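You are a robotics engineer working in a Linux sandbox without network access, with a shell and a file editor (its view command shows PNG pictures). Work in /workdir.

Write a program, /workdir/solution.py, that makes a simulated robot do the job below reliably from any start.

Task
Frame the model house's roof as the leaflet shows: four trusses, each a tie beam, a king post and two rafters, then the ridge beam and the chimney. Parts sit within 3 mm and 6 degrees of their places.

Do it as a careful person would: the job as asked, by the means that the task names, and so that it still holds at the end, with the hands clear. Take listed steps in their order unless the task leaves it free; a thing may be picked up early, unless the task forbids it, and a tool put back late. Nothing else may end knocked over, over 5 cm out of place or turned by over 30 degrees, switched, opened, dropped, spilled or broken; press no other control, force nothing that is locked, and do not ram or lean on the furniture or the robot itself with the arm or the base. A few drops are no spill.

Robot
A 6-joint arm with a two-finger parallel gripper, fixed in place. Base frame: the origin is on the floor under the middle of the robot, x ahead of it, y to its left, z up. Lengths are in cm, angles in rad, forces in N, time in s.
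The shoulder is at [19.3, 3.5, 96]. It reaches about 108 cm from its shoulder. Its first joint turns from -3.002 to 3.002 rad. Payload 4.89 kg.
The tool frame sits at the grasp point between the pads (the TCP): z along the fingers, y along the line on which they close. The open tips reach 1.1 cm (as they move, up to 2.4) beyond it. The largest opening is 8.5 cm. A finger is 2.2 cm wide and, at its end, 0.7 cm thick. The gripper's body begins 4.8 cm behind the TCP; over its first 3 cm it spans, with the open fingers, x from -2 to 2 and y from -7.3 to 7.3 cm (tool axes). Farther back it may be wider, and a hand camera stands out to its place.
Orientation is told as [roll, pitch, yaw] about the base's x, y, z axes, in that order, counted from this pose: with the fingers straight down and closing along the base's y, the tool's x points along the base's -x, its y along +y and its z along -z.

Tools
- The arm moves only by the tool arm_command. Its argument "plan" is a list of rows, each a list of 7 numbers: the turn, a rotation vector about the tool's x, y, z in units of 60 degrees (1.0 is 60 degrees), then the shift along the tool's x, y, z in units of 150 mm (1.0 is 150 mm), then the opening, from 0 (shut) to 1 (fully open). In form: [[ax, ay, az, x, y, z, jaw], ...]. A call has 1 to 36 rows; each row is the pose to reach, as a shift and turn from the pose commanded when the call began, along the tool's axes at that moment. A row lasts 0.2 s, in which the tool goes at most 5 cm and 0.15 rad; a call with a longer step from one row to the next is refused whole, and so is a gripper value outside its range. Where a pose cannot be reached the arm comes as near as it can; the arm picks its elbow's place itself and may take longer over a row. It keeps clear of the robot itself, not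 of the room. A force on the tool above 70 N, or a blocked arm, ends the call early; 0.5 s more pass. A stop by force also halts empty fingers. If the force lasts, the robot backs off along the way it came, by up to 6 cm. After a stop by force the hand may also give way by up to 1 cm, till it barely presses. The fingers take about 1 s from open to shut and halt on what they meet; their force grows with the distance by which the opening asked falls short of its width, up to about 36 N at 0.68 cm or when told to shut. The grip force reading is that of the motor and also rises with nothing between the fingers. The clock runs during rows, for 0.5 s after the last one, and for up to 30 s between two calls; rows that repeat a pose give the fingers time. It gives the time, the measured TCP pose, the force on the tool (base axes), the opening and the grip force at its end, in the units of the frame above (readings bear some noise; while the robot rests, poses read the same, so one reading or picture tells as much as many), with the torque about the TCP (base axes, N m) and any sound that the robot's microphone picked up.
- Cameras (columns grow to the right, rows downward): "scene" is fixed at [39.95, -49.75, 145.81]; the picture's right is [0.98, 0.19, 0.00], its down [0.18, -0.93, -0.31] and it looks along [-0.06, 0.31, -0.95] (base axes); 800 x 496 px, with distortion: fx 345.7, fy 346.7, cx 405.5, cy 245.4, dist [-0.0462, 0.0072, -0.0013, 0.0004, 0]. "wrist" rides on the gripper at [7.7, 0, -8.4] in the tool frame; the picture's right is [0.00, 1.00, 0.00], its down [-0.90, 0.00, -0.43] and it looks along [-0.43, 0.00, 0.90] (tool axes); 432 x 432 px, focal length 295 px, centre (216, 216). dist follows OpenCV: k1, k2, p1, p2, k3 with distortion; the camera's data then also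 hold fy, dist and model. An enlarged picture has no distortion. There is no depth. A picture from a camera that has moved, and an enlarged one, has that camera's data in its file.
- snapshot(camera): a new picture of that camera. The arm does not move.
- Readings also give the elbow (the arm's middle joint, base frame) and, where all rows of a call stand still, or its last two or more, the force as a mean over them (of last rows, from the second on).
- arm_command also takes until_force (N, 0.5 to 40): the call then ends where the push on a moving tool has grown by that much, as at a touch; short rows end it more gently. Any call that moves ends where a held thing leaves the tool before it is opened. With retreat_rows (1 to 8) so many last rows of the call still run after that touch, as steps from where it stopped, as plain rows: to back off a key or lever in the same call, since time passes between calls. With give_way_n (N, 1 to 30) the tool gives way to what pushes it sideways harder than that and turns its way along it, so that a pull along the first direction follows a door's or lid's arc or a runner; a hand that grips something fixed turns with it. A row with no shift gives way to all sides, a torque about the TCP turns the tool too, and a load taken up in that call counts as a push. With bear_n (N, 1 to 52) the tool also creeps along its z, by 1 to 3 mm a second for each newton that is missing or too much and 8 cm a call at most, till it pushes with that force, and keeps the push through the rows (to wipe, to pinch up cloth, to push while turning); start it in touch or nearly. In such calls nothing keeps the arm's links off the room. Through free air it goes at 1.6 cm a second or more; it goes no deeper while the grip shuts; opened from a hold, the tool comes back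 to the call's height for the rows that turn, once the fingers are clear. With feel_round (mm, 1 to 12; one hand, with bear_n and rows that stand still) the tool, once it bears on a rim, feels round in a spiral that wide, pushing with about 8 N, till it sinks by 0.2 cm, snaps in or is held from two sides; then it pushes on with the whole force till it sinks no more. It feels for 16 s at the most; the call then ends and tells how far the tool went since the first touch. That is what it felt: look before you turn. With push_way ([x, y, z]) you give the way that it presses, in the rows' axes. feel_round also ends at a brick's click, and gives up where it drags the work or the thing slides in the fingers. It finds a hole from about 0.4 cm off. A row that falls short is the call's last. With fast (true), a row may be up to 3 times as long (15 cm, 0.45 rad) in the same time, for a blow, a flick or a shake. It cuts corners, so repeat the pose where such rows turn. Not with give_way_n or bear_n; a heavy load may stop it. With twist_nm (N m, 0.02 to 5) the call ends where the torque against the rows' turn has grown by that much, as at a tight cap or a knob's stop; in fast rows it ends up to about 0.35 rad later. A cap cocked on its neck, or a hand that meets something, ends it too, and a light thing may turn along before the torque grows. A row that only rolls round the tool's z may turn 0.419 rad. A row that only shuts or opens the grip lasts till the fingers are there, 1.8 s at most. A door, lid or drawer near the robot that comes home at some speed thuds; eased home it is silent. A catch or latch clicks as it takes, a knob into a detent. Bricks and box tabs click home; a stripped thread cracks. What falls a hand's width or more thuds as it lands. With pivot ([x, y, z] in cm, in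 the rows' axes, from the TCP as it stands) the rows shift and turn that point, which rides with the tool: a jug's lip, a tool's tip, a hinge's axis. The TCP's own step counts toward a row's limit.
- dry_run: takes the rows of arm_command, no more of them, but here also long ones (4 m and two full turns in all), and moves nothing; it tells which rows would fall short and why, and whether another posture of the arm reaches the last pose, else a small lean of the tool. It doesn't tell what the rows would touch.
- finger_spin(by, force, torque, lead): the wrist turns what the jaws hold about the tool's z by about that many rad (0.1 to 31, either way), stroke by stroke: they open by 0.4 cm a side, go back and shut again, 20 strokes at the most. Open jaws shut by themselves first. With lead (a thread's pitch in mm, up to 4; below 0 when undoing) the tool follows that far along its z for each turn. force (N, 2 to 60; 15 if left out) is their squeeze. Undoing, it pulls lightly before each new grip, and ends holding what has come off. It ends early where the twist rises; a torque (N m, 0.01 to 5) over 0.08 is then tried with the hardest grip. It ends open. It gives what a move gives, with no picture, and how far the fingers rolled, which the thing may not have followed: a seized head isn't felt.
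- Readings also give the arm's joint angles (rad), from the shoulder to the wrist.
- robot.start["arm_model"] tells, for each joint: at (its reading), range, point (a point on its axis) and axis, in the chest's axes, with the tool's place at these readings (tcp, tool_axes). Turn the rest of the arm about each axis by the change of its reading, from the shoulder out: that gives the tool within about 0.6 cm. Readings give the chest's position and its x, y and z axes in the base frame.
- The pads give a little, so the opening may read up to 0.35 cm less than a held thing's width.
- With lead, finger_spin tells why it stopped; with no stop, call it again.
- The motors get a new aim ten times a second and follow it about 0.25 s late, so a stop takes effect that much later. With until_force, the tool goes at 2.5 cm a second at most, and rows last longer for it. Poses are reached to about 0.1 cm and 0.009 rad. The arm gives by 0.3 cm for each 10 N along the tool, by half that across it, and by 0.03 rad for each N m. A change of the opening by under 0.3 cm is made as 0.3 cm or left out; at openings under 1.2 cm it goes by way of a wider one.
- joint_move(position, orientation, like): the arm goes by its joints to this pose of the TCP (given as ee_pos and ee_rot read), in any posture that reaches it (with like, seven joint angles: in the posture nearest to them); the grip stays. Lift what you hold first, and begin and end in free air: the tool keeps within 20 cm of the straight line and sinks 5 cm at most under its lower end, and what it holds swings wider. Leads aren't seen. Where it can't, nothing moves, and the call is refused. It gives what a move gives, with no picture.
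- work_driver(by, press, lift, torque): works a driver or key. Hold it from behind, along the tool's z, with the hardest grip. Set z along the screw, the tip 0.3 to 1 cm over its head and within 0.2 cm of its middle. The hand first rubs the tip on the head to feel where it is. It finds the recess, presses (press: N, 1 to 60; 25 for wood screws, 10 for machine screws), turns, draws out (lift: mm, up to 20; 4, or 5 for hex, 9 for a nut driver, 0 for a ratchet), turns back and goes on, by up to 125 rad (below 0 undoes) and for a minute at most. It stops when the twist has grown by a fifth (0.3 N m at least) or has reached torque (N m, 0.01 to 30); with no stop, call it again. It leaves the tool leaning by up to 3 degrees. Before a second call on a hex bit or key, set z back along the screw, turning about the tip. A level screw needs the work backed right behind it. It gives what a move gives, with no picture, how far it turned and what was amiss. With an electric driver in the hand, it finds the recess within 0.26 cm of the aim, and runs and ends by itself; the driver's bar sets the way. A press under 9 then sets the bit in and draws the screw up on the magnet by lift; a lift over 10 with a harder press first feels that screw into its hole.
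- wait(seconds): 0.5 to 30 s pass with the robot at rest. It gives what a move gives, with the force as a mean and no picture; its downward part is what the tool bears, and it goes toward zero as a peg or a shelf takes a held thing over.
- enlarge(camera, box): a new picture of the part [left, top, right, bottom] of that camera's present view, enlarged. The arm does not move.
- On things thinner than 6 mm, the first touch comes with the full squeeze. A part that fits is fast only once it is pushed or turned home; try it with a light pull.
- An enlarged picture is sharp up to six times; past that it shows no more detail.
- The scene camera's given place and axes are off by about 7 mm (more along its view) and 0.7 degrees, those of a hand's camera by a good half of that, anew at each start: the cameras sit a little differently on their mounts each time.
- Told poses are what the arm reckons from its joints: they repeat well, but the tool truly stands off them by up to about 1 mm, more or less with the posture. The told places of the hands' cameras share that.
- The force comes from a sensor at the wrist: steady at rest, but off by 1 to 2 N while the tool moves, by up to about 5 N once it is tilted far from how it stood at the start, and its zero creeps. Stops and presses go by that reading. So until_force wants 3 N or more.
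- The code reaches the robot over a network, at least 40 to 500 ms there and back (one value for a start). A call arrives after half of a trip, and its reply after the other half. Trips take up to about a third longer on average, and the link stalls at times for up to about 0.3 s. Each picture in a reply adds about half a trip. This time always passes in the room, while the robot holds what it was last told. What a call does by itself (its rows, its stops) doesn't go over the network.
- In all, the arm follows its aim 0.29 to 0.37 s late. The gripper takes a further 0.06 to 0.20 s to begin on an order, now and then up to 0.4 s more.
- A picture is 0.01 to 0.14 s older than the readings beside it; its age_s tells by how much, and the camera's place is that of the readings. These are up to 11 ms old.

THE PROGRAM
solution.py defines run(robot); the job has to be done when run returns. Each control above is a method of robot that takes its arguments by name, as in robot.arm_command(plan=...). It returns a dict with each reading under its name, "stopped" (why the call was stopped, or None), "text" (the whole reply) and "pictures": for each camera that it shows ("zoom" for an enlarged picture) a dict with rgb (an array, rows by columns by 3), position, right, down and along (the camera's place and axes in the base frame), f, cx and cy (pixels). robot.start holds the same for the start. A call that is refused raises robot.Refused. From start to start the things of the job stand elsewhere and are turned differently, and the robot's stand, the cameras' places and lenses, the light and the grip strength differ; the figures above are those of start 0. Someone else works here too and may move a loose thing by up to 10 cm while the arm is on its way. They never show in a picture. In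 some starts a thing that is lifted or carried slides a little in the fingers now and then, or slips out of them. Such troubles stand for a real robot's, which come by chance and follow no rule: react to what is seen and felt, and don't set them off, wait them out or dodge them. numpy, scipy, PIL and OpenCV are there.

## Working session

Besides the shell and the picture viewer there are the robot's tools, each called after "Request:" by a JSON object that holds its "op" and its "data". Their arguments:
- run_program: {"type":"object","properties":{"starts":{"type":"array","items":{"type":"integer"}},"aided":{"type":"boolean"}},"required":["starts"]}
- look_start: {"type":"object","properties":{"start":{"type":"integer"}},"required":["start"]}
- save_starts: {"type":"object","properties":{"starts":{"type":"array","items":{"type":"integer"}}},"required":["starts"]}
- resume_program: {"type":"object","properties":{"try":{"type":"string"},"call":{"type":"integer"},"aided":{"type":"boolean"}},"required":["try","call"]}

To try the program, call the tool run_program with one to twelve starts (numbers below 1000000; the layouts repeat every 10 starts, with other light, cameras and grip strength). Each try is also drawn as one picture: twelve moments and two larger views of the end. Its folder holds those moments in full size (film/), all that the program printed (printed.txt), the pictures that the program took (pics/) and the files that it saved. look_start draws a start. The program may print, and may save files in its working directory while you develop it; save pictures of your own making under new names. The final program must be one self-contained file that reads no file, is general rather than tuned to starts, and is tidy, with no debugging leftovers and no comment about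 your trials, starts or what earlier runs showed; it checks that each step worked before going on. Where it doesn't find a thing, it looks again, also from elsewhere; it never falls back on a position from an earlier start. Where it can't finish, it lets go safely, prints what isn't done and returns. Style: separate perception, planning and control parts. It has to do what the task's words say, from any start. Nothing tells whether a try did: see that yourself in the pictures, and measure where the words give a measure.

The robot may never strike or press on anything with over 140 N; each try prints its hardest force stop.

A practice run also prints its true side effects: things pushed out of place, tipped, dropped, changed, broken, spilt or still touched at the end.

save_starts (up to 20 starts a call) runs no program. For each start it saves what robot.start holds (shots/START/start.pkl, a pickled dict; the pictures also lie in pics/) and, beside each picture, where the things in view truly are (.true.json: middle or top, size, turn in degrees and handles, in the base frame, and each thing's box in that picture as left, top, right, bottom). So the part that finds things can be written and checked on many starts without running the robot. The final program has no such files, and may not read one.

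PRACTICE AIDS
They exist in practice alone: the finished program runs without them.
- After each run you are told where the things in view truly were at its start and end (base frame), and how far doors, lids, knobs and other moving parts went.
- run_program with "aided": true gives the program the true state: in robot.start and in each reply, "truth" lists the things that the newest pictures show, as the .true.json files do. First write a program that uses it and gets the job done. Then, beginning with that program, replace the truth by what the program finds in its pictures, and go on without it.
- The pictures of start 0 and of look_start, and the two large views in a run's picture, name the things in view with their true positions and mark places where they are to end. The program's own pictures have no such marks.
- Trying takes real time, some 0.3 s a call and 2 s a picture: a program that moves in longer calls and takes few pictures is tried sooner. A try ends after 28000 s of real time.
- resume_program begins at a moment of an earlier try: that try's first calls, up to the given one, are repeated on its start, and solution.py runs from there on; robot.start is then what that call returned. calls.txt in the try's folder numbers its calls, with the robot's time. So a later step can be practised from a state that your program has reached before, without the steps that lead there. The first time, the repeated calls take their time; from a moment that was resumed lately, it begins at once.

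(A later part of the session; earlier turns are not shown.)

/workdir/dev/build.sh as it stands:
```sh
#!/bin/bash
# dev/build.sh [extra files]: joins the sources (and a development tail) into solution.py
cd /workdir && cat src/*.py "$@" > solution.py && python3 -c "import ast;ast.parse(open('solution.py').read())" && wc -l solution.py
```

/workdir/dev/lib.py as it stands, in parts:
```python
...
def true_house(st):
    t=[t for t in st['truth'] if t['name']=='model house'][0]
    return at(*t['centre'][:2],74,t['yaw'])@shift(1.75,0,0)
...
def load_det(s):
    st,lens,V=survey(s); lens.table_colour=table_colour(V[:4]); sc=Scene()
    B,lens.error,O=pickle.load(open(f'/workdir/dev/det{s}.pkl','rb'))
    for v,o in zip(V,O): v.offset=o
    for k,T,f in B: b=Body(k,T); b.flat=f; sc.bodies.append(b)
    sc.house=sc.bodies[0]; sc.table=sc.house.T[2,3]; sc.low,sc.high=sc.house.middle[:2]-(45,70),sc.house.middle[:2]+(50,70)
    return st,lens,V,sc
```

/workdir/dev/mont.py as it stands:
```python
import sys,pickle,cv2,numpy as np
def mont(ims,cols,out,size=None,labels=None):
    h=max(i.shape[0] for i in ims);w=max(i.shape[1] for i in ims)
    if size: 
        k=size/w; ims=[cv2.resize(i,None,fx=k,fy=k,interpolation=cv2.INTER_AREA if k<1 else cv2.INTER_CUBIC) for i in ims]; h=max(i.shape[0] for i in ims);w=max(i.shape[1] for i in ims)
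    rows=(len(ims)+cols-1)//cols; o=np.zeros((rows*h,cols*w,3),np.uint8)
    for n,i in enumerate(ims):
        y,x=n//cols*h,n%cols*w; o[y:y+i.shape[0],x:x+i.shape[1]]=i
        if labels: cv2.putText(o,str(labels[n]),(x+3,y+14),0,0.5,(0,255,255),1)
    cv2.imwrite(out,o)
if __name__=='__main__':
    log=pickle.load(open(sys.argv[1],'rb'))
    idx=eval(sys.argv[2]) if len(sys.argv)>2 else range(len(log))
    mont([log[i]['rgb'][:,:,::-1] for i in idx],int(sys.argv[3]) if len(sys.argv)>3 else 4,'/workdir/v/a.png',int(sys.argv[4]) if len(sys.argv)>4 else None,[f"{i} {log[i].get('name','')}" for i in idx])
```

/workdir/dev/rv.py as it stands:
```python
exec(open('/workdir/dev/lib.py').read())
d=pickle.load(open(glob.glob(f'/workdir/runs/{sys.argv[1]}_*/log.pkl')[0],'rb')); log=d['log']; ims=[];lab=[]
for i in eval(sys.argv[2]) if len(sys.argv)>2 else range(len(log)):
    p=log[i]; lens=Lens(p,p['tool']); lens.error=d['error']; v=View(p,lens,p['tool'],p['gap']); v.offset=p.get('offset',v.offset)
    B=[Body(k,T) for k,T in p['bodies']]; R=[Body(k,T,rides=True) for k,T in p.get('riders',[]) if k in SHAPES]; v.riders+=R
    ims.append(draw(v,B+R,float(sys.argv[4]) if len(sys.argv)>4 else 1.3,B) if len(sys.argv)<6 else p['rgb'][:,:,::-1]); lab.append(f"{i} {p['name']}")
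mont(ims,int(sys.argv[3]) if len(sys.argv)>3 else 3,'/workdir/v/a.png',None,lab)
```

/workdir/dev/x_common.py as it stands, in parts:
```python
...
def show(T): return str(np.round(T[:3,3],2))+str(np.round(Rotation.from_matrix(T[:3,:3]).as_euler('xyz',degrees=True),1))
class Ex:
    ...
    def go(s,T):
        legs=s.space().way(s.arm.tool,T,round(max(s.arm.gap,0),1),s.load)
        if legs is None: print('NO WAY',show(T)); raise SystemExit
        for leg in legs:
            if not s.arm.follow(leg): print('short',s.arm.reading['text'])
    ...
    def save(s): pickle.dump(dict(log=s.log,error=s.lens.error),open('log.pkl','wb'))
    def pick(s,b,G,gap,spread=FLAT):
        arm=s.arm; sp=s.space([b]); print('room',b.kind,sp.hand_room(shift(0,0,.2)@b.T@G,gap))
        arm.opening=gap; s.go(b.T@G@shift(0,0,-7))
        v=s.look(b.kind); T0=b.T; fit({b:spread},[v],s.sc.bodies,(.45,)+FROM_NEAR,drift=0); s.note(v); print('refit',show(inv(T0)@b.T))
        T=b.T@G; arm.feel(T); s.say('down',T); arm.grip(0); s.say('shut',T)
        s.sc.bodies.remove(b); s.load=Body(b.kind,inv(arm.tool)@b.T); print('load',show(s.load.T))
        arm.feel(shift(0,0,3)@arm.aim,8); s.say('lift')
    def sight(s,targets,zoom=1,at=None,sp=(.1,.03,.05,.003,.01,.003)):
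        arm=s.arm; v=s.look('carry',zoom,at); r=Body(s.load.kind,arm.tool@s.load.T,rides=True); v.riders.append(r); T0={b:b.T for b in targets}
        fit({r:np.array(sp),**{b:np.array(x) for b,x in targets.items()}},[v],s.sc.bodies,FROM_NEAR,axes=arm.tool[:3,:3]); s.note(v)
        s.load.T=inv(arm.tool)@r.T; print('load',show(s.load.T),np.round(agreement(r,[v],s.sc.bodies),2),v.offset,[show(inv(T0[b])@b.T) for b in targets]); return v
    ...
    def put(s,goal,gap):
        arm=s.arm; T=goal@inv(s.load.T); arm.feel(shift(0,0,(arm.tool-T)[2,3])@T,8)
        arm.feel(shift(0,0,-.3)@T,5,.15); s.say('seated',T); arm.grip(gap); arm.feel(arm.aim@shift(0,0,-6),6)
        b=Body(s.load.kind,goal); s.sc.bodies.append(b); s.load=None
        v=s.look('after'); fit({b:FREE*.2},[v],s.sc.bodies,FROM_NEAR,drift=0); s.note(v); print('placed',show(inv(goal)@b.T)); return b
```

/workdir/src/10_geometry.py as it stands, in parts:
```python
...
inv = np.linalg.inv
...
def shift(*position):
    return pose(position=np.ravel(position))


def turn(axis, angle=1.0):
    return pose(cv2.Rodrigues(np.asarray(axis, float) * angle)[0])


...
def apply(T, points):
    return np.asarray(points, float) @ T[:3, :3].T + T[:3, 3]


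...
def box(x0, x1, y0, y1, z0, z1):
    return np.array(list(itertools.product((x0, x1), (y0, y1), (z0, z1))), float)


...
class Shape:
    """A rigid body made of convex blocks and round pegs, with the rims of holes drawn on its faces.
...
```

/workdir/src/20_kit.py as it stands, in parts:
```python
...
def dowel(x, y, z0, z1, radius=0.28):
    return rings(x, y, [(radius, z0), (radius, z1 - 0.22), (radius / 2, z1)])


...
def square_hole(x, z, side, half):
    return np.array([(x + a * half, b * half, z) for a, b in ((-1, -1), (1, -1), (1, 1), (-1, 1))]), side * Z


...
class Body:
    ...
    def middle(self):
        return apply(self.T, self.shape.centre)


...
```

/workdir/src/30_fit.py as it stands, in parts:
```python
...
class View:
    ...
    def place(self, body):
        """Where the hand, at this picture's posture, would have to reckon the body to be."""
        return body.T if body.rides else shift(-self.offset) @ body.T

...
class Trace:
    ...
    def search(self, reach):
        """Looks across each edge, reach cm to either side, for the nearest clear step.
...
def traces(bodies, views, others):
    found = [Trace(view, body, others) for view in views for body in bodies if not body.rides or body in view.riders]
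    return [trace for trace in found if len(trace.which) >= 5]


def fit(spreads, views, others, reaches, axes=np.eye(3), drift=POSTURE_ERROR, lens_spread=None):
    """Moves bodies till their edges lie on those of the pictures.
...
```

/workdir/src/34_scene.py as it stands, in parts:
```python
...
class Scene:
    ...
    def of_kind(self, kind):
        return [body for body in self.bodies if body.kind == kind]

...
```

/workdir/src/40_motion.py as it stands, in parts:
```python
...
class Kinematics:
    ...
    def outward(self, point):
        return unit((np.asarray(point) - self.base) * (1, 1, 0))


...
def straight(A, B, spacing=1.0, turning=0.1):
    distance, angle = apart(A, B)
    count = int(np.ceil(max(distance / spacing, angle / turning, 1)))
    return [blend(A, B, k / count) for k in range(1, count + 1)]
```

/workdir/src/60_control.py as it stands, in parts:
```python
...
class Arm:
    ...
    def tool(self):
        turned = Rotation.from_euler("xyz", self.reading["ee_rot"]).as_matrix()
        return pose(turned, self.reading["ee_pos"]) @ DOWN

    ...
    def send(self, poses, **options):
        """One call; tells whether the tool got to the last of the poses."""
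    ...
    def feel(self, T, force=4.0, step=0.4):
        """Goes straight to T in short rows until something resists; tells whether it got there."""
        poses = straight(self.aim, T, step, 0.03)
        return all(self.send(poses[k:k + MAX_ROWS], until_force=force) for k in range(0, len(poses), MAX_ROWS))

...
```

Request:
{"op": "run_program", "data": {"starts": [12]}}

```text
start 12: the program ran to its end; ended at 131 s after 79 calls; force stops 0; side effects: none; picture: runs/015_start12/film.png
truly, at the start (base frame, cm): model house middle [46.4, 45.7, 77.8], turned 46.0 degrees; rafter middle [12.6, 59.6, 75.3], turned -141.0 degrees; rafter middle [42.9, 67.0, 74.7], turned -125.0 degrees; rafter middle [26.0, 51.2, 74.7], turned 74.0 degrees; rafter middle [34.4, 68.9, 74.7], turned 62.0 degrees; rafter middle [2.8, 62.8, 74.7], turned 142.0 degrees; rafter middle [10.8, 72.1, 77.2], turned -45.0 degrees; rafter middle [14.1, 75.5, 77.2], turned -45.0 degrees; rafter middle [20.2, 85.1, 75.0], turned 41.0 degrees; tie beam middle [53.4, 32.9, 74.7], turned 45.0 degrees; king post middle [59.6, 5.8, 79.5], turned -49.0 degrees; tie beam middle [69.1, 49.5, 74.7], turned 119.0 degrees; king post middle [63.1, 8.9, 79.5], turned -49.0 degrees; tie beam middle [56.6, 28.6, 74.7], turned -132.0 degrees; king post middle [66.7, 12.0, 79.5], turned -49.0 degrees; tie beam middle [58.7, 17.9, 74.7], turned 43.0 degrees
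truly, at the end (base frame, cm): model house middle [46.4, 45.7, 77.8], turned 46.0 degrees; rafter middle [12.6, 59.6, 75.3], turned -141.0 degrees; rafter middle [42.9, 67.0, 74.7], turned -125.0 degrees; rafter middle [26.0, 51.2, 74.7], turned 74.0 degrees; rafter middle [34.4, 68.9, 74.7], turned 62.0 degrees; rafter middle [2.8, 62.8, 74.7], turned 142.0 degrees; rafter middle [10.8, 72.1, 77.2], turned -45.0 degrees; rafter middle [14.1, 75.5, 77.2], turned -45.0 degrees; rafter middle [20.2, 85.1, 75.0], turned 41.0 degrees; tie beam middle [53.4, 32.9, 74.7], turned 45.0 degrees; king post middle [59.6, 5.8, 79.5], turned -49.0 degrees; tie beam middle [69.1, 49.5, 74.7], turned 119.0 degrees; king post middle [49.7, 44.9, 84.3], turned 46.0 degrees; tie beam middle [49.7, 44.9, 79.9], turned -134.0 degrees; tie beam middle [58.7, 17.9, 74.7], turned 43.0 degrees; ridge beam middle [36.5, 29.7, 74.8], turned -38.0 degrees
 1.5] [-0.05, -0.02, -0.01]
load [-1.59 -0.01  1.9 ][179.6   0.2  -0. ] [0.81 1.04] [-0.001 -0.004  0.014] ['[ 0.  0. -0.][ 0.  0. -0.]']
seated t 51.7 [ 0.03 -0.03 -0.05][-0.1 -0.  -0.1] F [-0.9, -0.4, 0.3]  M [0.06, -0.14, 0.01] gap 1.41 28.8 stopped in row 22: the force on the tool changed by as much as was asked; the commanded pose now lies on the row's line, as far along as the tool got
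placed [-0.03  0.02  0.03][ 0.1 -0.2  0. ]
room post 2.658684342604652
refit [-0.2  -0.06 -0.  ][-0.   0.   0.3]
down t 65.3 [ 0.01  0.09 -0.11][0.4 0.1 0.2] F [-0.8, -0.6, 0.4]  M [0.09, -0.12, 0.0] gap 3.0 0.1 None
shut t 67.1 [ 0.01  0.08 -0.1 ][-0.1 -0.1  0.2] F [-0.9, -0.1, 0.7] [-0.73, -0.34, 0.71] M [0.04, -0.15, 0.0] gap 1.47 28.6 None
load [ 0.01 -0.1   9.  ][-179.9   -0.1   89.8]
lift t 69.5  F [-0.8, -0.4, -0.6]  M [0.06, -0.11, -0.02] gap 1.47 28.8 None
load [-0.01 -0.06  9.05][179.7  -0.3  89.8] [0.78 1.08] [0.035 0.024 0.006] ['[-0. -0. -0.][-0. -0.  0.]', '[ 0.03 -0.01  0.  ][-0. -0.  0.]']
off (0, 0) was [0.02 0.07 1.55] -> [0.02 0.03 0.46][ 0.1 -0.1  0. ] True [-1.2, -0.2, 0.0] [0.05, -0.17, 0.02]
off (0, 0.06) was [0.04 0.06 1.56] -> [0.03 0.02 0.47][ 0.1 -0.1  0. ] True [-0.8, -0.8, -0.3] [0.14, -0.1, 0.01]
off (0, -0.1) was [-0.02 -0.06  1.55] -> [ 0.05 -0.06  0.47][ 0.1 -0.1  0. ] True [-0.8, 0.0, 0.1] [0.0, -0.12, 0.02]
off (0, 0.15) was [0.03 0.17 1.57] -> [0.01 0.17 1.35][ 0.1 -0.1  0. ] False [-1.0, 0.0, 0.4] [0.04, -0.16, -0.01]
off (0, -0.2) was [ 0.01 -0.16  1.6 ] -> [ 0.01 -0.14  0.46][ 0.1 -0.1  0. ] True [-0.6, -0.9, 0.1] [0.12, -0.08, 0.01]
off (0.06, 0) was [0.07 0.05 1.55] -> [0.06 0.04 1.34][ 0.1 -0.1  0. ] False [-0.5, -0.7, -0.2] [0.1, -0.09, 0.01]
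off (-0.1, 0) was [-0.07  0.    1.59] -> [-0.04 -0.05  1.19][-0.  -0.1  0. ] False [-0.6, 0.2, 0.5] [-0.02, -0.07, -0.01]
off (0.15, 0) was [0.08 0.05 1.58] -> [0.05 0.03 1.14][ 0.1 -0.1  0. ] False [-0.5, 0.2, 0.6] [0.01, -0.12, 0.01]
off (-0.2, 0) was [-0.13  0.07  1.68] -> [-0.13  0.11  1.35][ 0.1 -0.1  0. ] False [-1.5, 0.3, 0.5] [-0.01, -0.24, 0.0]
load [-0.01 -0.04  9.08][179.7  -0.3  89.8] [0.84 1.07] [0.012 0.041 0.017] ['[ 0. -0. -0.][-0. -0. -0.]', '[ 0.04  0.02 -0.  ][-0. -0.  0.]']
seated t 124.8 [-0.1   0.   -0.12][ 0.2 -0.3  0.4] F [-0.7, 0.1, 0.2]  M [0.0, -0.13, -0.01] gap 1.47 28.6 stopped in row 13: the force on the tool changed by as much as was asked; the commanded pose now lies on the row's line, as far along as the tool got
placed [-0.04 -0.12 -0.07][ 0.1  0.2 -1. ]
```

```bash
cd /workdir; sed 's/  */ /g' runs/015_start12/printed.txt | cut -c1-190; python3 dev/rv.py 015 "(2,5,6,7,8,9)" 3 1.3
```

```text
room tie 0.24987290626746983
refit [ 0.02 0. -0. ][-0. -0. -0.]
down t 7.5 [-0.01 -0.04 0.01][-0.1 -0.3 0.2] F [-1.3, 0.6, 0.5] M [-0.11, -0.2, 0.01] gap 3.04 0.1 None
shut t 9.3 [-0.01 -0.02 0.01][ 0.4 -0.1 0.2] F [-1.5, 0.5, 0.8] [-1.22, 0.42, 0.62] M [-0.08, -0.21, 0.0] gap 1.41 29.5 None
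load [-1.49 0.04 1.84][179.6 0.1 -0.2]
lift t 11.7 F [-1.1, -0.3, -0.7] M [0.04, -0.15, -0.01] gap 1.41 28.7 None
load [-1.52 0.03 1.92][179.6 0. 0.1] [0.8 1.06] [ 0.023 -0.012 0.048] ['[-0. 0.01 -0.01][ 0. 0. -0.]']
off (0, 0.1) was [-0.05 0.08 3.01] -> [-0.06 0.06 2.45][-0.1 -0.1 -0. ] False [-1.4, -0.4, 0.0] [0.04, -0.11, 0.0]
off (0, -0.15) was [ 0.04 -0.07 3. ] -> [ 0.01 -0.06 1.88][-0.1 0. -0. ] True [-0.8, 0.0, -0.7] [0.0, -0.11, 0.01]
off (0, 0.2) was [0.03 0.27 3. ] -> [0.01 0.28 2.56][-0.1 0. -0. ] False [-1.2, 0.0, 1.5] [-0.15, -0.01, -0.01]
off (0, -0.27) was [ 0.04 -0.28 2.97] -> [ 0.01 -0.26 2.58][ 0.4 -0. -0. ] False [-1.0, -0.4, 0.8] [0.06, -0.15, 0.01]
off (0.15, 0) was [ 0.08 -0.08 2.96] -> [0.09 0.01 2.39][-0.1 0.1 -0. ] False [-0.4, 0.0, -0.1] [0.04, -0.09, -0.01]
off (-0.2, 0) was [-0.13 -0.05 3.03] -> [-0.16 -0.03 2.56][-0.1 0.1 -0. ] False [-1.3, -0.7, 1.5] [-0.05, -0.02, -0.01]
load [-1.59 -0.01 1.9 ][179.6 0.2 -0. ] [0.81 1.04] [-0.001 -0.004 0.014] ['[ 0. 0. -0.][ 0. 0. -0.]']
seated t 51.7 [ 0.03 -0.03 -0.05][-0.1 -0. -0.1] F [-0.9, -0.4, 0.3] M [0.06, -0.14, 0.01] gap 1.41 28.8 stopped in row 22: the force on the tool changed by as much as was asked; the command
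placed [-0.03 0.02 0.03][ 0.1 -0.2 0. ]
room post 2.658684342604652
refit [-0.2 -0.06 -0. ][-0. 0. 0.3]
down t 65.3 [ 0.01 0.09 -0.11][0.4 0.1 0.2] F [-0.8, -0.6, 0.4] M [0.09, -0.12, 0.0] gap 3.0 0.1 None
shut t 67.1 [ 0.01 0.08 -0.1 ][-0.1 -0.1 0.2] F [-0.9, -0.1, 0.7] [-0.73, -0.34, 0.71] M [0.04, -0.15, 0.0] gap 1.47 28.6 None
load [ 0.01 -0.1 9. ][-179.9 -0.1 89.8]
lift t 69.5 F [-0.8, -0.4, -0.6] M [0.06, -0.11, -0.02] gap 1.47 28.8 None
load [-0.01 -0.06 9.05][179.7 -0.3 89.8] [0.78 1.08] [0.035 0.024 0.006] ['[-0. -0. -0.][-0. -0. 0.]', '[ 0.03 -0.01 0. ][-0. -0. 0.]']
off (0, 0) was [0.02 0.07 1.55] -> [0.02 0.03 0.46][ 0.1 -0.1 0. ] True [-1.2, -0.2, 0.0] [0.05, -0.17, 0.02]
off (0, 0.06) was [0.04 0.06 1.56] -> [0.03 0.02 0.47][ 0.1 -0.1 0. ] True [-0.8, -0.8, -0.3] [0.14, -0.1, 0.01]
off (0, -0.1) was [-0.02 -0.06 1.55] -> [ 0.05 -0.06 0.47][ 0.1 -0.1 0. ] True [-0.8, 0.0, 0.1] [0.0, -0.12, 0.02]
off (0, 0.15) was [0.03 0.17 1.57] -> [0.01 0.17 1.35][ 0.1 -0.1 0. ] False [-1.0, 0.0, 0.4] [0.04, -0.16, -0.01]
off (0, -0.2) was [ 0.01 -0.16 1.6 ] -> [ 0.01 -0.14 0.46][ 0.1 -0.1 0. ] True [-0.6, -0.9, 0.1] [0.12, -0.08, 0.01]
off (0.06, 0) was [0.07 0.05 1.55] -> [0.06 0.04 1.34][ 0.1 -0.1 0. ] False [-0.5, -0.7, -0.2] [0.1, -0.09, 0.01]
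off (-0.1, 0) was [-0.07 0. 1.59] -> [-0.04 -0.05 1.19][-0. -0.1 0. ] False [-0.6, 0.2, 0.5] [-0.02, -0.07, -0.01]
off (0.15, 0) was [0.08 0.05 1.58] -> [0.05 0.03 1.14][ 0.1 -0.1 0. ] False [-0.5, 0.2, 0.6] [0.01, -0.12, 0.01]
off (-0.2, 0) was [-0.13 0.07 1.68] -> [-0.13 0.11 1.35][ 0.1 -0.1 0. ] False [-1.5, 0.3, 0.5] [-0.01, -0.24, 0.0]
load [-0.01 -0.04 9.08][179.7 -0.3 89.8] [0.84 1.07] [0.012 0.041 0.017] ['[ 0. -0. -0.][-0. -0. -0.]', '[ 0.04 0.02 -0. ][-0. -0. 0.]']
seated t 124.8 [-0.1 0. -0.12][ 0.2 -0.3 0.4] F [-0.7, 0.1, 0.2] M [0.0, -0.13, -0.01] gap 1.47 28.6 stopped in row 13: the force on the tool changed by as much as was asked; the commanded p
placed [-0.04 -0.12 -0.07][ 0.1 0.2 -1. ]
```

```bash
cd /workdir; cat >> dev/x_common.py <<'E'
    def probe2(s,goal,h0,offs,mode,targets):
        arm=s.arm
        for o in offs:
            T=goal@inv(s.load.T); D=shift(goal[:3,:3]@np.r_[o,0]); arm.feel(shift(0,0,h0)@D@T,8); e0=(inv(goal)@arm.tool@s.load.T)[:3,3]; t0=arm.reading['t']
            way=(-arm.aim[2,:3]).tolist()
            if mode[0]=='round': ok=arm.send([arm.aim]*2,bear_n=mode[1],feel_round=mode[2],push_way=way)
            elif mode[0]=='push': ok=arm.send(straight(arm.aim,shift(0,0,-.2)@D@T,.15),until_force=mode[1],**(dict(give_way_n=mode[2]) if mode[2] else {}))
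            arm.aim=arm.tool; r=arm.reading
            print(mode,o,'was',e0.round(2),'->',show(inv(goal)@arm.tool@s.load.T),round(r['t']-t0,1),r['wrist_force'],r['wrist_torque'],r['stopped'],[l for l in r['text'].split('\n') if not l.split(':')[0] in r])
            arm.feel(shift(0,0,h0-(arm.tool-T)[2,3])@arm.aim,15)
        s.sight(targets)
E
cat > dev/x1.py <<'E'
def run(robot):
    e=Ex(robot,12); arm,sc=e.arm,e.sc; HS=(.03,.03,.02,.001,.001,.002)
    try:
        tie=min(sc.of_kind('tie'),key=lambda b:np.linalg.norm(b.middle-(56.6,28.6,74.7)))
        if tie.T[:3,0]@e.kin.outward(tie.middle)>0: tie.T=tie.T@turn(Z,np.pi)
        e.pick(tie,shift(1.5,0,1.85)@turn(X,np.pi),3)
        G=shift(0,-3,5.7)@turn(Z,np.pi)
        e.go(shift(0,0,3.4)@sc.house.T@G@inv(e.load.T)); v=e.sight({sc.house:HS}); goal=v.place(sc.house)@G
        tg={sc.house:HS}
        e.probe2(goal,2.9,[(0,.1),(.12,0),(0,-.15)],('push',12,0),tg)
        e.probe2(goal,2.9,[(0,.1),(.12,0),(0,-.15)],('push',10,2),tg)
        e.probe2(goal,2.9,[(0,0),(0,.12),(0,-.2),(-.25,.1)],('round',8,3),tg)
        tie=e.put(goal,3)
        post=min(sc.of_kind('post'),key=lambda b:np.linalg.norm(b.middle-(63.1,8.9,79.5)))
        G=shift(0,0,6.5+2.4)@turn(Z,np.pi/2)@turn(X,np.pi)
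        if (post.T@G)[:3,0]@e.kin.outward(post.middle)>0: post.T=post.T@turn(Z,np.pi)
        e.pick(post,G,3)
        G=shift(0,0,-.5); tg={sc.house:HS,tie:(.05,.05,.02,.002,.002,.002)}
        e.go(shift(0,0,3.5)@tie.T@G@inv(e.load.T)); arm.feel(shift(0,0,1.7)@tie.T@G@inv(e.load.T))
        v=e.sight(tg); goal=v.place(tie)@G
        e.probe2(goal,1.6,[(0,.1),(.12,0),(0,-.17)],('push',12,0),tg)
        e.probe2(goal,1.6,[(0,0),(0,.15),(.15,0),(-.25,.1)],('round',8,3),tg)
        e.put(goal,3)
    finally: e.save()
E
dev/build.sh dev/x_common.py dev/x1.py; python3 dev/rv.py 015 "(2,5,6,7,8,9)" 3 .8 raw
```

```text
1221 solution.py
```

Request:
{"op": "run_program", "data": {"starts": [12]}}

```text
start 12: the program ran to its end; ended at 253 s after 85 calls; force stops 0; side effects: none; picture: runs/016_start12/film.png
truly, at the start (base frame, cm): model house middle [46.4, 45.7, 77.8], turned 46.0 degrees; rafter middle [12.6, 59.6, 75.3], turned -141.0 degrees; rafter middle [42.9, 67.0, 74.7], turned -125.0 degrees; rafter middle [26.0, 51.2, 74.7], turned 74.0 degrees; rafter middle [34.4, 68.9, 74.7], turned 62.0 degrees; rafter middle [2.8, 62.8, 74.7], turned 142.0 degrees; rafter middle [10.8, 72.1, 77.2], turned -45.0 degrees; rafter middle [14.1, 75.5, 77.2], turned -45.0 degrees; rafter middle [20.2, 85.1, 75.0], turned 41.0 degrees; tie beam middle [53.4, 32.9, 74.7], turned 45.0 degrees; king post middle [59.6, 5.8, 79.5], turned -49.0 degrees; tie beam middle [69.1, 49.5, 74.7], turned 119.0 degrees; king post middle [63.1, 8.9, 79.5], turned -49.0 degrees; tie beam middle [56.6, 28.6, 74.7], turned -132.0 degrees; king post middle [66.7, 12.0, 79.5], turned -49.0 degrees; tie beam middle [58.7, 17.9, 74.7], turned 43.0 degrees
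truly, at the end (base frame, cm): model house middle [45.8, 45.4, 77.8], turned 46.0 degrees; rafter middle [12.6, 59.6, 75.3], turned -141.0 degrees; rafter middle [42.9, 67.0, 74.7], turned -125.0 degrees; rafter middle [26.0, 51.2, 74.7], turned 74.0 degrees; rafter middle [34.4, 68.9, 74.7], turned 62.0 degrees; rafter middle [2.8, 62.8, 74.7], turned 142.0 degrees; rafter middle [10.8, 72.1, 77.2], turned -45.0 degrees; rafter middle [14.1, 75.5, 77.2], turned -45.0 degrees; rafter middle [20.2, 85.1, 75.0], turned 41.0 degrees; tie beam middle [53.4, 32.9, 74.7], turned 45.0 degrees; king post middle [59.6, 5.8, 79.5], turned -49.0 degrees; tie beam middle [69.1, 49.5, 74.7], turned 119.0 degrees; king post middle [41.6, 46.4, 75.9], turned -88.0 degrees; tie beam middle [49.2, 44.5, 79.9], turned -134.0 degrees; tie beam middle [58.7, 17.9, 74.7], turned 43.0 degrees; ridge beam middle [36.5, 29.7, 74.8], turned -38.0 degrees
r along as the tool got
placed [ 0.11 -0.04  0.05][ 0.2 -0.1  0.3]
room post 2.658684342604652
refit [-0.17 -0.04 -0.  ][-0.   0.  -0.2]
down t 130.5 [0.11 0.09 0.1 ][-0.4 -0.4  0.2] F [-1.2, -0.9, 0.3]  M [0.12, -0.17, 0.01] gap 3.0 0.2 None
shut t 132.3 [0.1  0.09 0.1 ][-0.3 -0.4  0.2] F [-0.9, -0.8, 0.3] [-1.07, -0.81, 0.29] M [0.08, -0.15, 0.01] gap 1.51 28.9 None
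load [-0.04 -0.13  8.8 ][-179.6   -0.3   89.8]
lift t 134.7  F [-0.9, -0.4, -1.2]  M [0.06, -0.15, 0.0] gap 1.51 29.3 None
load [-0.05 -0.07  8.86][179.9  -0.4  89.8] [0.8  1.04] [0.054 0.051 0.019] ['[-0.04  0.01  0.  ][-0. -0.  0.]', '[-0.03  0.01 -0.  ][-0.  0. -0.]']
('push', 12, 0) (0, 0.1) was [-0.01  0.14  1.6 ] -> [-0.03  0.09  0.12][-0.4  0.1 -0.3] 3.4 [-0.8, -0.9, 5.6] [0.05, 0.09, 0.01] None []
('push', 12, 0) (0.12, 0) was [0.13 0.03 1.33] -> [0.06 0.02 0.14][0.2 0.1 0.2] 3.6 [-0.4, 0.6, -0.4] [-0.05, -0.1, 0.01] stopped in row 13: the force on the tool changed by as much as was asked; the commanded pose now lies on the row's line, as far along as the tool got []
('push', 12, 0) (0, -0.17) was [ 0.02 -0.14  1.59] -> [ 0.   -0.17  1.32][0.1 0.1 0.2] 2.0 [-1.0, -0.1, 0.3] [0.05, -0.19, 0.0] stopped in row 7: the force on the tool changed by as much as was asked; the commanded pose now lies on the row's line, as far along as the tool got []
load [-0.08 -0.05  8.89][179.9  -0.4  89.8] [0.84 1.03] [0.072 0.053 0.005] ['[-0.02  0.01  0.  ][-0. -0.  0.]', '[ 0.04  0.02 -0.  ][-0.  -0.  -0.1]']
('round', 8, 3) (0, 0) was [0.1  0.01 1.61] -> [ 0.1   0.11 -0.02][ 0.6  0.3 -0.9] 18.3 [3.2, -0.8, 8.2] [-0.09, -0.53, 0.06] None []
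('round', 8, 3) (0, 0.15) was [ 0.25 -0.1   1.18] -> [ 0.33  0.05 -0.2 ][-0.6  0.1  0.1] 18.2 [2.5, 3.3, 7.4] [0.05, -0.4, 0.03] None []
('round', 8, 3) (0.15, 0) was [ 0.48 -0.09  1.18] -> [ 0.54 -0.19 -0.34][ 0.8 -0.3 -0.1] 18.4 [2.1, -4.4, 7.7] [-0.18, -0.35, 0.02] None []
('round', 8, 3) (-0.25, 0.1) was [-0.18 -0.25  1.23] -> [-0.05 -0.07  0.77][-0.4  0.3  0.5] 17.6 [2.1, -0.3, 7.4] [-0.02, -0.38, 0.01] None []
load [-0.3  -0.04  8.85][179.9  -0.4  89.8] [0.7  0.96] [ 0.111 -0.096 -0.044] ['[-0.01  0.03  0.  ][ 0.   0.  -0.3]', '[-0.02 -0.05  0.  ][-0.  -0.1 -0.3]']
seated t 247.5 [-0.11  0.14 -0.8 ][-0.5 -0.3 -0.5] F [-0.7, -0.3, -0.4]  M [0.07, -0.12, 0.01] gap 1.47 28.5 stopped in row 4: the force on the tool changed by as much as was asked; the commanded pose now lies on the row's line, as far along as the tool got
placed [ 0.04 -0.07  0.02][ 1.2 -0.1  0.2]
```

```bash
cd /workdir; sed 's/  */ /g' runs/016_start12/printed.txt | cut -c1-330 | head -24
```

```text
room tie 0.24987290626746983
refit [ 0. 0. -0.][-0. -0. -0.1]
down t 7.5 [-0.02 -0.04 0. ][-0.1 -0.2 -0.1] F [-0.9, 0.2, 0.3] M [-0.05, -0.14, 0.01] gap 3.04 0.1 None
shut t 9.3 [-0.02 -0.03 0.01][ 0.3 0. -0.1] F [-1.5, 0.0, 1.2] [-1.24, 0.17, 0.67] M [-0.04, -0.16, -0.02] gap 1.41 29.5 None
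load [-1.48 0.04 1.84][179.7 -0. 0.1]
lift t 11.7 F [-1.0, -0.3, -0.7] M [0.04, -0.15, -0.01] gap 1.41 29.1 None
load [-1.5 -0. 1.87][179.7 0. -0. ] [0.83 1.04] [ 0.02 -0.008 0.028] ['[-0. 0.01 -0.01][ 0. 0. -0.]']
('push', 12, 0) (0, 0.1) was [0.03 0.07 2.87] -> [-0.03 0.06 0.12][0.1 0.1 0.1] 5.0 [-1.7, -0.7, 5.7] [0.28, -0.26, -0.02] None []
('push', 12, 0) (0.12, 0) was [0.11 0.08 2.6 ] -> [0.11 0.06 0.11][-0.3 0.2 -0.3] 5.1 [-1.5, -1.0, 1.2] [0.18, -0.22, 0.02] stopped in row 21: the force on the tool changed by as much as was asked; the commanded pose now lies on the row's line, as far along as the tool got []
('push', 12, 0) (0, -0.15) was [ 0.03 -0.14 2.87] -> [-0.03 -0.14 2.56][0.3 0.4 0.3] 2.3 [-1.1, -0.2, 0.7] [0.01, -0.16, -0.01] stopped in row 8: the force on the tool changed by as much as was asked; the commanded pose now lies on the row's line, as far along as the tool got []
load [-1.52 0.03 1.91][179.7 0. -0. ] [0.83 1.04] [0.015 0.016 0.042] ['[-0.01 -0. -0.01][ 0. 0. -0.]']
('push', 10, 2) (0, 0.1) was [0.04 0.1 2.88] -> [0.05 0.01 0.05][-0.7 -0. -0.1] 5.0 [-2.5, -1.1, 6.9] [-0.08, -0.12, 0.01] None []
('push', 10, 2) (0.12, 0) was [0.11 0.02 2.67] -> [0.05 0.01 0.09][-0.1 0.3 -0.1] 5.1 [-0.7, -0.2, 0.2] [0.08, -0.15, 0.01] stopped in row 21: the force on the tool changed by as much as was asked; the commanded pose now lies on the row's line, as far along as the tool got []
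('push', 10, 2) (0, -0.15) was [-0.05 -0.11 2.84] -> [-0.01 -0.06 2.44][-0.2 0.2 0. ] 2.1 [-0.5, -0.8, 0.7] [0.1, -0.1, -0.02] stopped in row 7: the force on the tool changed by as much as was asked; the commanded pose now lies on the row's line, as far along as the tool got []
load [-1.53 0.03 1.91][179.7 0.2 -0. ] [0.82 1.04] [ 0.011 -0.003 0.021] ['[-0. 0. -0.][0. 0. 0.]']
('round', 8, 3) (0, 0) was [-0.04 -0.07 2.88] -> [ 0.03 0. -0.29][ 0. 0.1 -0.5] 19.3 [-0.8, 0.8, 7.5] [0.16, -0.33, 0.26] None []
('round', 8, 3) (0, 0.12) was [0.18 0.01 2.5 ] -> [ 0.08 -0.06 -0.28][-0.2 1.5 0.3] 6.7 [-2.1, 0.7, 0.8] [-0.09, -0.29, 0.01] stopped in row 2: it sank and bears again, or is held from two sides; the commanded pose is now the measured one []
('round', 8, 3) (0, -0.2) was [-0.08 -0.16 2.88] -> [ 0.11 -0.08 0.32][ 0.3 -1. 0.1] 5.5 [-0.9, -1.1, -0.7] [0.06, -0.16, 0.02] stopped in row 2: it sank and bears again, or is held from two sides; the commanded pose is now the measured one []
('round', 8, 3) (-0.25, 0.1) was [-0.27 0.05 2.92] -> [ 0.06 -0.06 -0.35][0.2 0.2 0.2] 8.0 [-1.6, -0.6, 0.8] [0.1, -0.23, -0.01] stopped in row 2: it sank and bears again, or is held from two sides; the commanded pose is now the measured one []
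load [-1.48 0.02 1.84][179.7 0.6 -0. ] [0.61 1.05] [0.102 0.06 0.037] ['[-0.04 0.01 -0.01][0. 0. 0.1]']
seated t 117.0 [-0.07 -0.04 -2.24][ 0.2 0.3 -0.2] F [-1.0, 0.5, 0.5] M [-0.03, -0.15, 0.01] gap 1.41 28.4 stopped in row 8: the force on the tool changed by as much as was asked; the commanded pose now lies on the row's line, as far along as the tool got
placed [ 0.11 -0.04 0.05][ 0.2 -0.1 0.3]
room post 2.658684342604652
refit [-0.17 -0.04 -0. ][-0. 0. -0.2]
```

View /workdir/v/a.png

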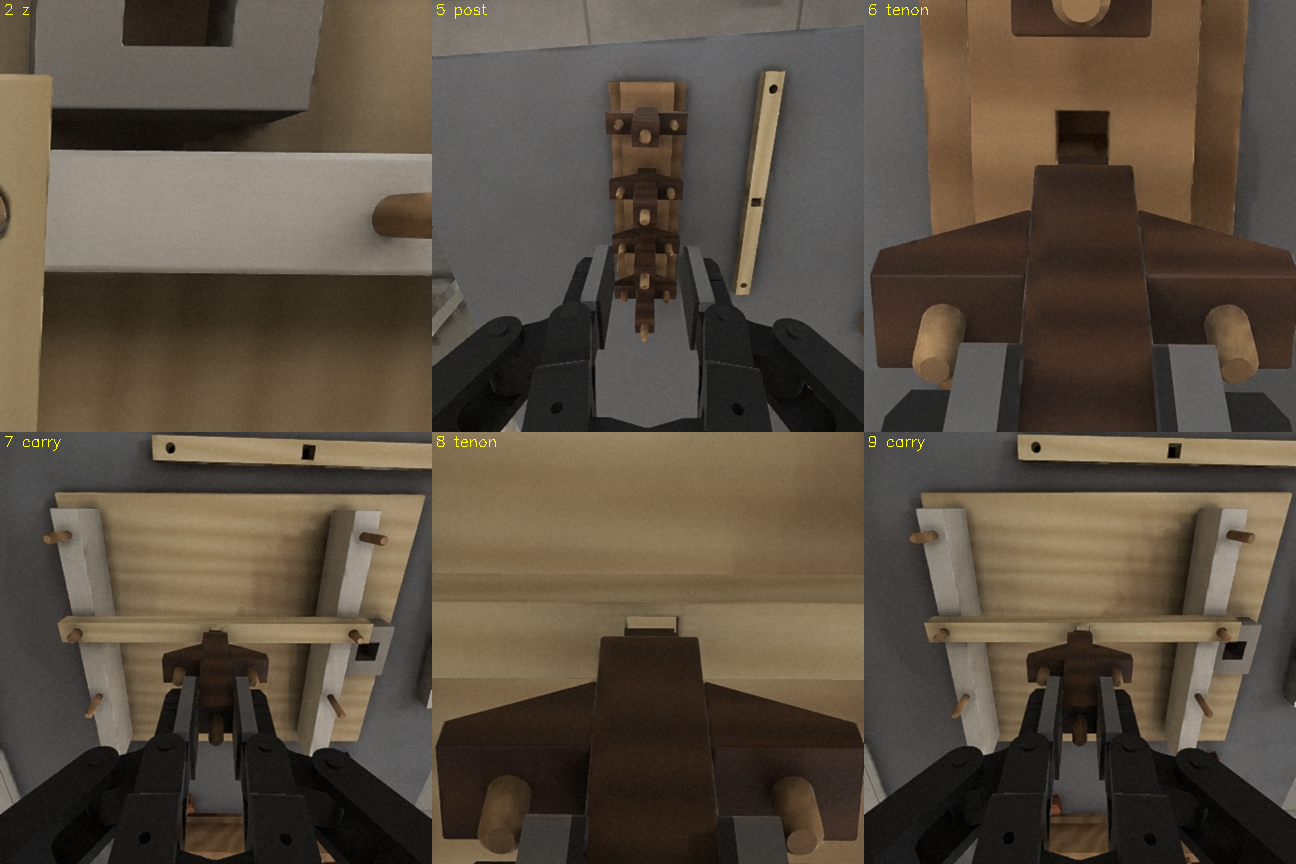

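```bash
cd /workdir; cat > dev/dims.py <<'E'
# joint refinement of a shape's dimensions; groups = [(body, views, others, spread)]
def refine(make,P,groups,iters=4,reach=(.3,.2,.12,.1),drift=.05,fixed=()):
    names=[n for n in P if n not in fixed]; n=len(names)
    for it in range(iters):
        sh=make(**P); D=[]
        for k in names:
            s2=make(**{**P,k:P[k]+1e-3}); d,i=cKDTree(s2._edges[:,:12]).query(sh._edges[:,:12])
            D.append((s2.edge_points[i]-sh.edge_points)/1e-3*(d<.02)[:,None])
        D=np.array(D); N=np.eye(n)/.5**2; b=np.zeros(n); tot=cnt=0
        for body,views,others,spread in groups:
            body.shape=sh; r=reach[min(it,len(reach)-1)]
            fit({body:spread},views,others,(r,r),drift=drift)
            m=6+3*len(views); A=np.zeros((n+m,n+m)); g=np.zeros(n+m)
            A[np.arange(n,n+m),np.arange(n,n+m)]=1/np.maximum(np.r_[spread,np.full(m-6,drift)],1e-6)**2
            for t in traces([body],views,others):
                t.search(r); v=t.view; seen=apply(inv(v.T),t.points)
                slope=np.column_stack([t.across,-(t.across*seen[:,:2]).sum(1)/seen[:,2]])*t.scale[:,None]; world=slope@v.T[:3,:3].T
                J=np.hstack([np.einsum('kij,ij->ik',D[:,t.which],world@body.T[:3,:3]),world,np.cross(t.points-body.middle,world),-world])
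                w=t.clarity*t.length/(1+(t.miss/np.maximum(t.noise,t.reach[:,0]/3))**2)/(2*t.noise)**2
                sl=np.r_[np.arange(n+6),n+6+3*views.index(v)+np.arange(3)]
                A[np.ix_(sl,sl)]+=J.T@(J*w[:,None]); g[sl]+=J.T@(w*t.miss); tot+=(w*(2*t.noise)**2).sum(); cnt+=t.length.sum()
            K=A[:n,n:]@inv(A[n:,n:]); N+=A[:n,:n]-K@A[n:,:n]; b+=g[:n]-K@g[n:]
        ch=np.linalg.solve(N,b); sd=np.sqrt(np.diag(inv(N)))
        for k,c in zip(names,ch): P[k]+=c
    print('score',round(tot/cnt,3),' '.join(f"{k}={P[k]:.3f}({s:.3f})" for k,s in zip(names,sd)))
    return P
E
cat > dev/t.py <<'E'
exec(open('/workdir/dev/lib.py').read()); exec(open('/workdir/dev/dims.py').read())
def make(x0,x1,y,base,wx,ww,wy,wt,dt,dr,sx,sa,sb,st,sh,ty1,ty2):
    walls=[box(x-ww,x+ww,-wy,wy,base,wt) for x in (-wx,wx)]
    return Shape([box(x0,x1,-y,y,0,base),*walls,box(sx-sa,sx+sa,-sb,sb,base,st)],[dowel(x,t,wt,dt,dr) for x in (-wx,wx) for t in (-ty2,-ty1,ty1,ty2)],[square_hole(sx,st,1,sh)],.37)
P=dict(x0=-15,x1=11.5,y=11.5,base=1.2,wx=9.2,ww=.8,wy=10.5,wt=5.2,dt=7.7,dr=.28,sx=-12.4,sa=1.7,sb=2.2,st=3.2,sh=.84,ty1=3,ty2=9)
G=[]
for s in (20,1,12,13,24,25,26,17,18,9):
    st,lens,V,sc=load_det(s); sc.house.T[2,3]-=.15; G.append((sc.house,V,sc.bodies,np.array([1,1,1,.001,.001,.1]),)); G[-1][0].truth=true_house(st)
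P=refine(make,P,G,5)
print([show(inv(g[0].truth)@g[0].T)[:20] for g in G])
E
export OMP_NUM_THREADS=1 OPENBLAS_NUM_THREADS=1; time python3 dev/t.py
```

```text
score 0.758 x0=-15.047(0.004) x1=11.524(0.004) y=11.521(0.003) base=0.946(0.008) wx=9.221(0.002) ww=0.800(0.001) wy=10.512(0.004) wt=4.987(0.008) dt=7.549(0.008) dr=0.256(0.001) sx=-12.421(0.004) sa=1.719(0.003) sb=2.207(0.003) st=3.010(0.008) sh=0.794(0.002) ty1=3.006(0.002) ty2=9.014(0.003)
['[-0.18  0.11  0.09][', '[0.03 0.02 0.02][ 0.', '[ 0.07 -0.01  0.16][', '[ 0.08 -0.05  0.04][', '[ 0.01 -0.01  0.09][', '[-0.02 -0.04 -0.02][', '[0.02 0.02 0.07][-0.', '[-0.08  0.05  0.07][', '[-0.04 -0.01  0.08][', '[0.06 0.05 0.06][-0.']
real	0m22.144s
user	0m21.528s
sys	0m0.417s
```

```bash
cd /workdir; cat > dev/t.py <<'E'
exec(open('/workdir/dev/lib.py').read())
for s in (20,1,12,13,24,25,26,17,18,9):
    st,lens,V,sc=load_det(s); out={}
    if s==20: print({t['name']:t['size'] for t in st['truth']})
    for k,z in (('tie',74.7),('post',79.5),('rafter',74.7),('ridge',74.75),('holder',75),('chimney',80.5),('rack',76.4),('house',77.85)):
        d=[]
        for b in sc.of_kind(k):
            if k=='rafter' and (not b.flat or abs(b.middle[2]-74.8)>.3): continue
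            fit({b:np.array([1,1,1,.001,.001,.1])},V,sc.bodies,(.25,.15,.1,.1),drift=0); d.append(b.middle[2]-z)
        out[k]=round(float(np.median(d)),2) if d else None
    print(s,out,lens.error[:3,3])
E
export OMP_NUM_THREADS=1 OPENBLAS_NUM_THREADS=1; time python3 dev/t.py
```

```text
{'model house': [26.5, 23.0, 7.7], 'rafter': [9.5, 1.4, 5.2], 'tie beam': [20.8, 1.4, 1.4], 'king post': [5.4, 1.4, 9.8]}
20 {'tie': -0.07, 'post': -0.08, 'rafter': -0.14, 'ridge': 0.16, 'holder': -0.05, 'chimney': None, 'rack': -0.11, 'house': 0.12} [ 0.167 -0.373  0.056]
1 {'tie': -0.06, 'post': 0.02, 'rafter': None, 'ridge': 0.11, 'holder': -0.1, 'chimney': -0.08, 'rack': -0.14, 'house': 0.05} [-0.192 -0.381 -0.751]
12 {'tie': 0.04, 'post': -0.0, 'rafter': -0.03, 'ridge': 0.14, 'holder': -0.01, 'chimney': -0.07, 'rack': -0.05, 'house': 0.18} [-0.078  0.109 -0.205]
13 {'tie': -0.08, 'post': -0.09, 'rafter': -0.09, 'ridge': 0.08, 'holder': -0.15, 'chimney': -0.08, 'rack': -0.16, 'house': 0.07} [ 0.212  0.054 -0.427]
24 {'tie': -0.07, 'post': 0.03, 'rafter': -0.08, 'ridge': 0.12, 'holder': -0.04, 'chimney': -0.17, 'rack': -0.07, 'house': 0.12} [-0.245 -0.343 -0.054]
25 {'tie': -0.2, 'post': -0.31, 'rafter': -0.17, 'ridge': 0.02, 'holder': -0.12, 'chimney': -0.11, 'rack': -0.14, 'house': 0.01} [-0.301  0.176 -0.194]
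26 {'tie': -0.07, 'post': -0.03, 'rafter': -0.11, 'ridge': 0.06, 'holder': -0.08, 'chimney': 0.01, 'rack': -0.13, 'house': 0.1} [0.285 0.128 0.2  ]
17 {'tie': -0.02, 'post': -0.02, 'rafter': -0.04, 'ridge': 0.08, 'holder': -0.03, 'chimney': 0.1, 'rack': -0.07, 'house': 0.1} [-0.316 -0.242 -0.613]
18 {'tie': -0.07, 'post': -0.02, 'rafter': -0.08, 'ridge': 0.09, 'holder': -0.07, 'chimney': 0.05, 'rack': -0.08, 'house': 0.11} [-0.247  0.277  0.158]
9 {'tie': -0.09, 'post': -0.1, 'rafter': -0.11, 'ridge': 0.08, 'holder': -0.03, 'chimney': None, 'rack': -0.1, 'house': 0.09} [ 0.145 -0.177 -0.687]
real	0m5.944s
user	0m5.834s
sys	0m0.092s
```

```bash
cd /workdir; ls -l --time-style=full-iso runs/009_*/log.pkl runs/009_*/pics/000_wrist.png | awk '{print $7,$9}' | sort | cut -c1-8,19-; tail -3 runs/009_start9/calls.txt; ls runs/016_start12 runs/016_start12/film; head -5 runs/016_start12/calls.txt | cut -c1-200; python3 -c "
import pickle
d=pickle.load(open('runs/009_start9/log.pkl','rb')); print([p['rgb'].shape for p in d['log']][-2:], d['start']['arm_model']['range'])
for s in range(10):
    st=pickle.load(open(f'shots/{s}/start.pkl','rb')); print(st['ee_pos'],st['chest position'],st['joint angles'][0])"
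```

```text
00:00:00 runs/009_start1/pics/000_wrist.png
00:00:00 runs/009_start12/pics/000_wrist.png
00:00:00 runs/009_start13/pics/000_wrist.png
00:00:00 runs/009_start17/pics/000_wrist.png
00:00:00 runs/009_start18/pics/000_wrist.png
00:00:00 runs/009_start20/pics/000_wrist.png
00:00:00 runs/009_start24/pics/000_wrist.png
00:00:00 runs/009_start25/pics/000_wrist.png
00:00:00 runs/009_start26/pics/000_wrist.png
00:00:00 runs/009_start9/pics/000_wrist.png
06:37:01 runs/009_start17/log.pkl
06:37:02 runs/009_start12/log.pkl
06:37:05 runs/009_start26/log.pkl
06:37:06 runs/009_start9/log.pkl
06:37:11 runs/009_start20/log.pkl
06:37:13 runs/009_start13/log.pkl
06:37:13 runs/009_start1/log.pkl
06:37:14 runs/009_start18/log.pkl
06:37:19 runs/009_start25/log.pkl
06:37:20 runs/009_start24/log.pkl
24 46.5 s enlarge
25 50.5 s arm_command
26 50.9 s enlarge
runs/016_start12:
calls.txt
film
film.png
log.pkl
pics
printed.txt
solution.py

runs/016_start12/film:
00_0s.png
01_13s.png
02_26s.png
03_45s.png
04_58s.png
05_90s.png
06_111s.png
07_126s.png
08_142s.png
09_180s.png
10_222s.png
11_253s.png
1 2.7 s arm_command
2 2.9 s snapshot
3 7.5 s arm_command
4 9.3 s arm_command
5 11.7 s arm_command
[(432, 432, 3), (432, 432, 3)] [[-2.96706, 2.96706], [-1.65806, 1.95477], [0.0, 0.0], [0.03491, 2.86234], [-1.15192, 4.76475], [-2.96706, 2.96706], [-3.05433, 3.05433]]
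[32.67, -48.86, 99.55] [-0.01, -0.01, 95.99] -1.314
[53.19, 17.61, 107.81] [0.0, -0.01, 95.99] 0.089
[61.58, 17.56, 104.72] [-0.0, -0.0, 96.01] 0.073
[52.89, 18.55, 101.92] [0.01, -0.0, 96.01] 0.106
[58.39, 2.55, 101.96] [-0.0, 0.01, 96.02] -0.209
[13.45, 62.69, 106.5] [-0.0, -0.01, 96.0] 1.239
[55.55, -7.34, 108.0] [0.0, -0.0, 95.99] -0.419
[34.49, 41.94, 106.79] [-0.01, 0.01, 96.01] 0.705
[55.0, -18.95, 99.95] [-0.01, -0.01, 96.0] -0.625
[37.48, 51.62, 100.65] [-0.0, -0.0, 96.0] 0.801
```

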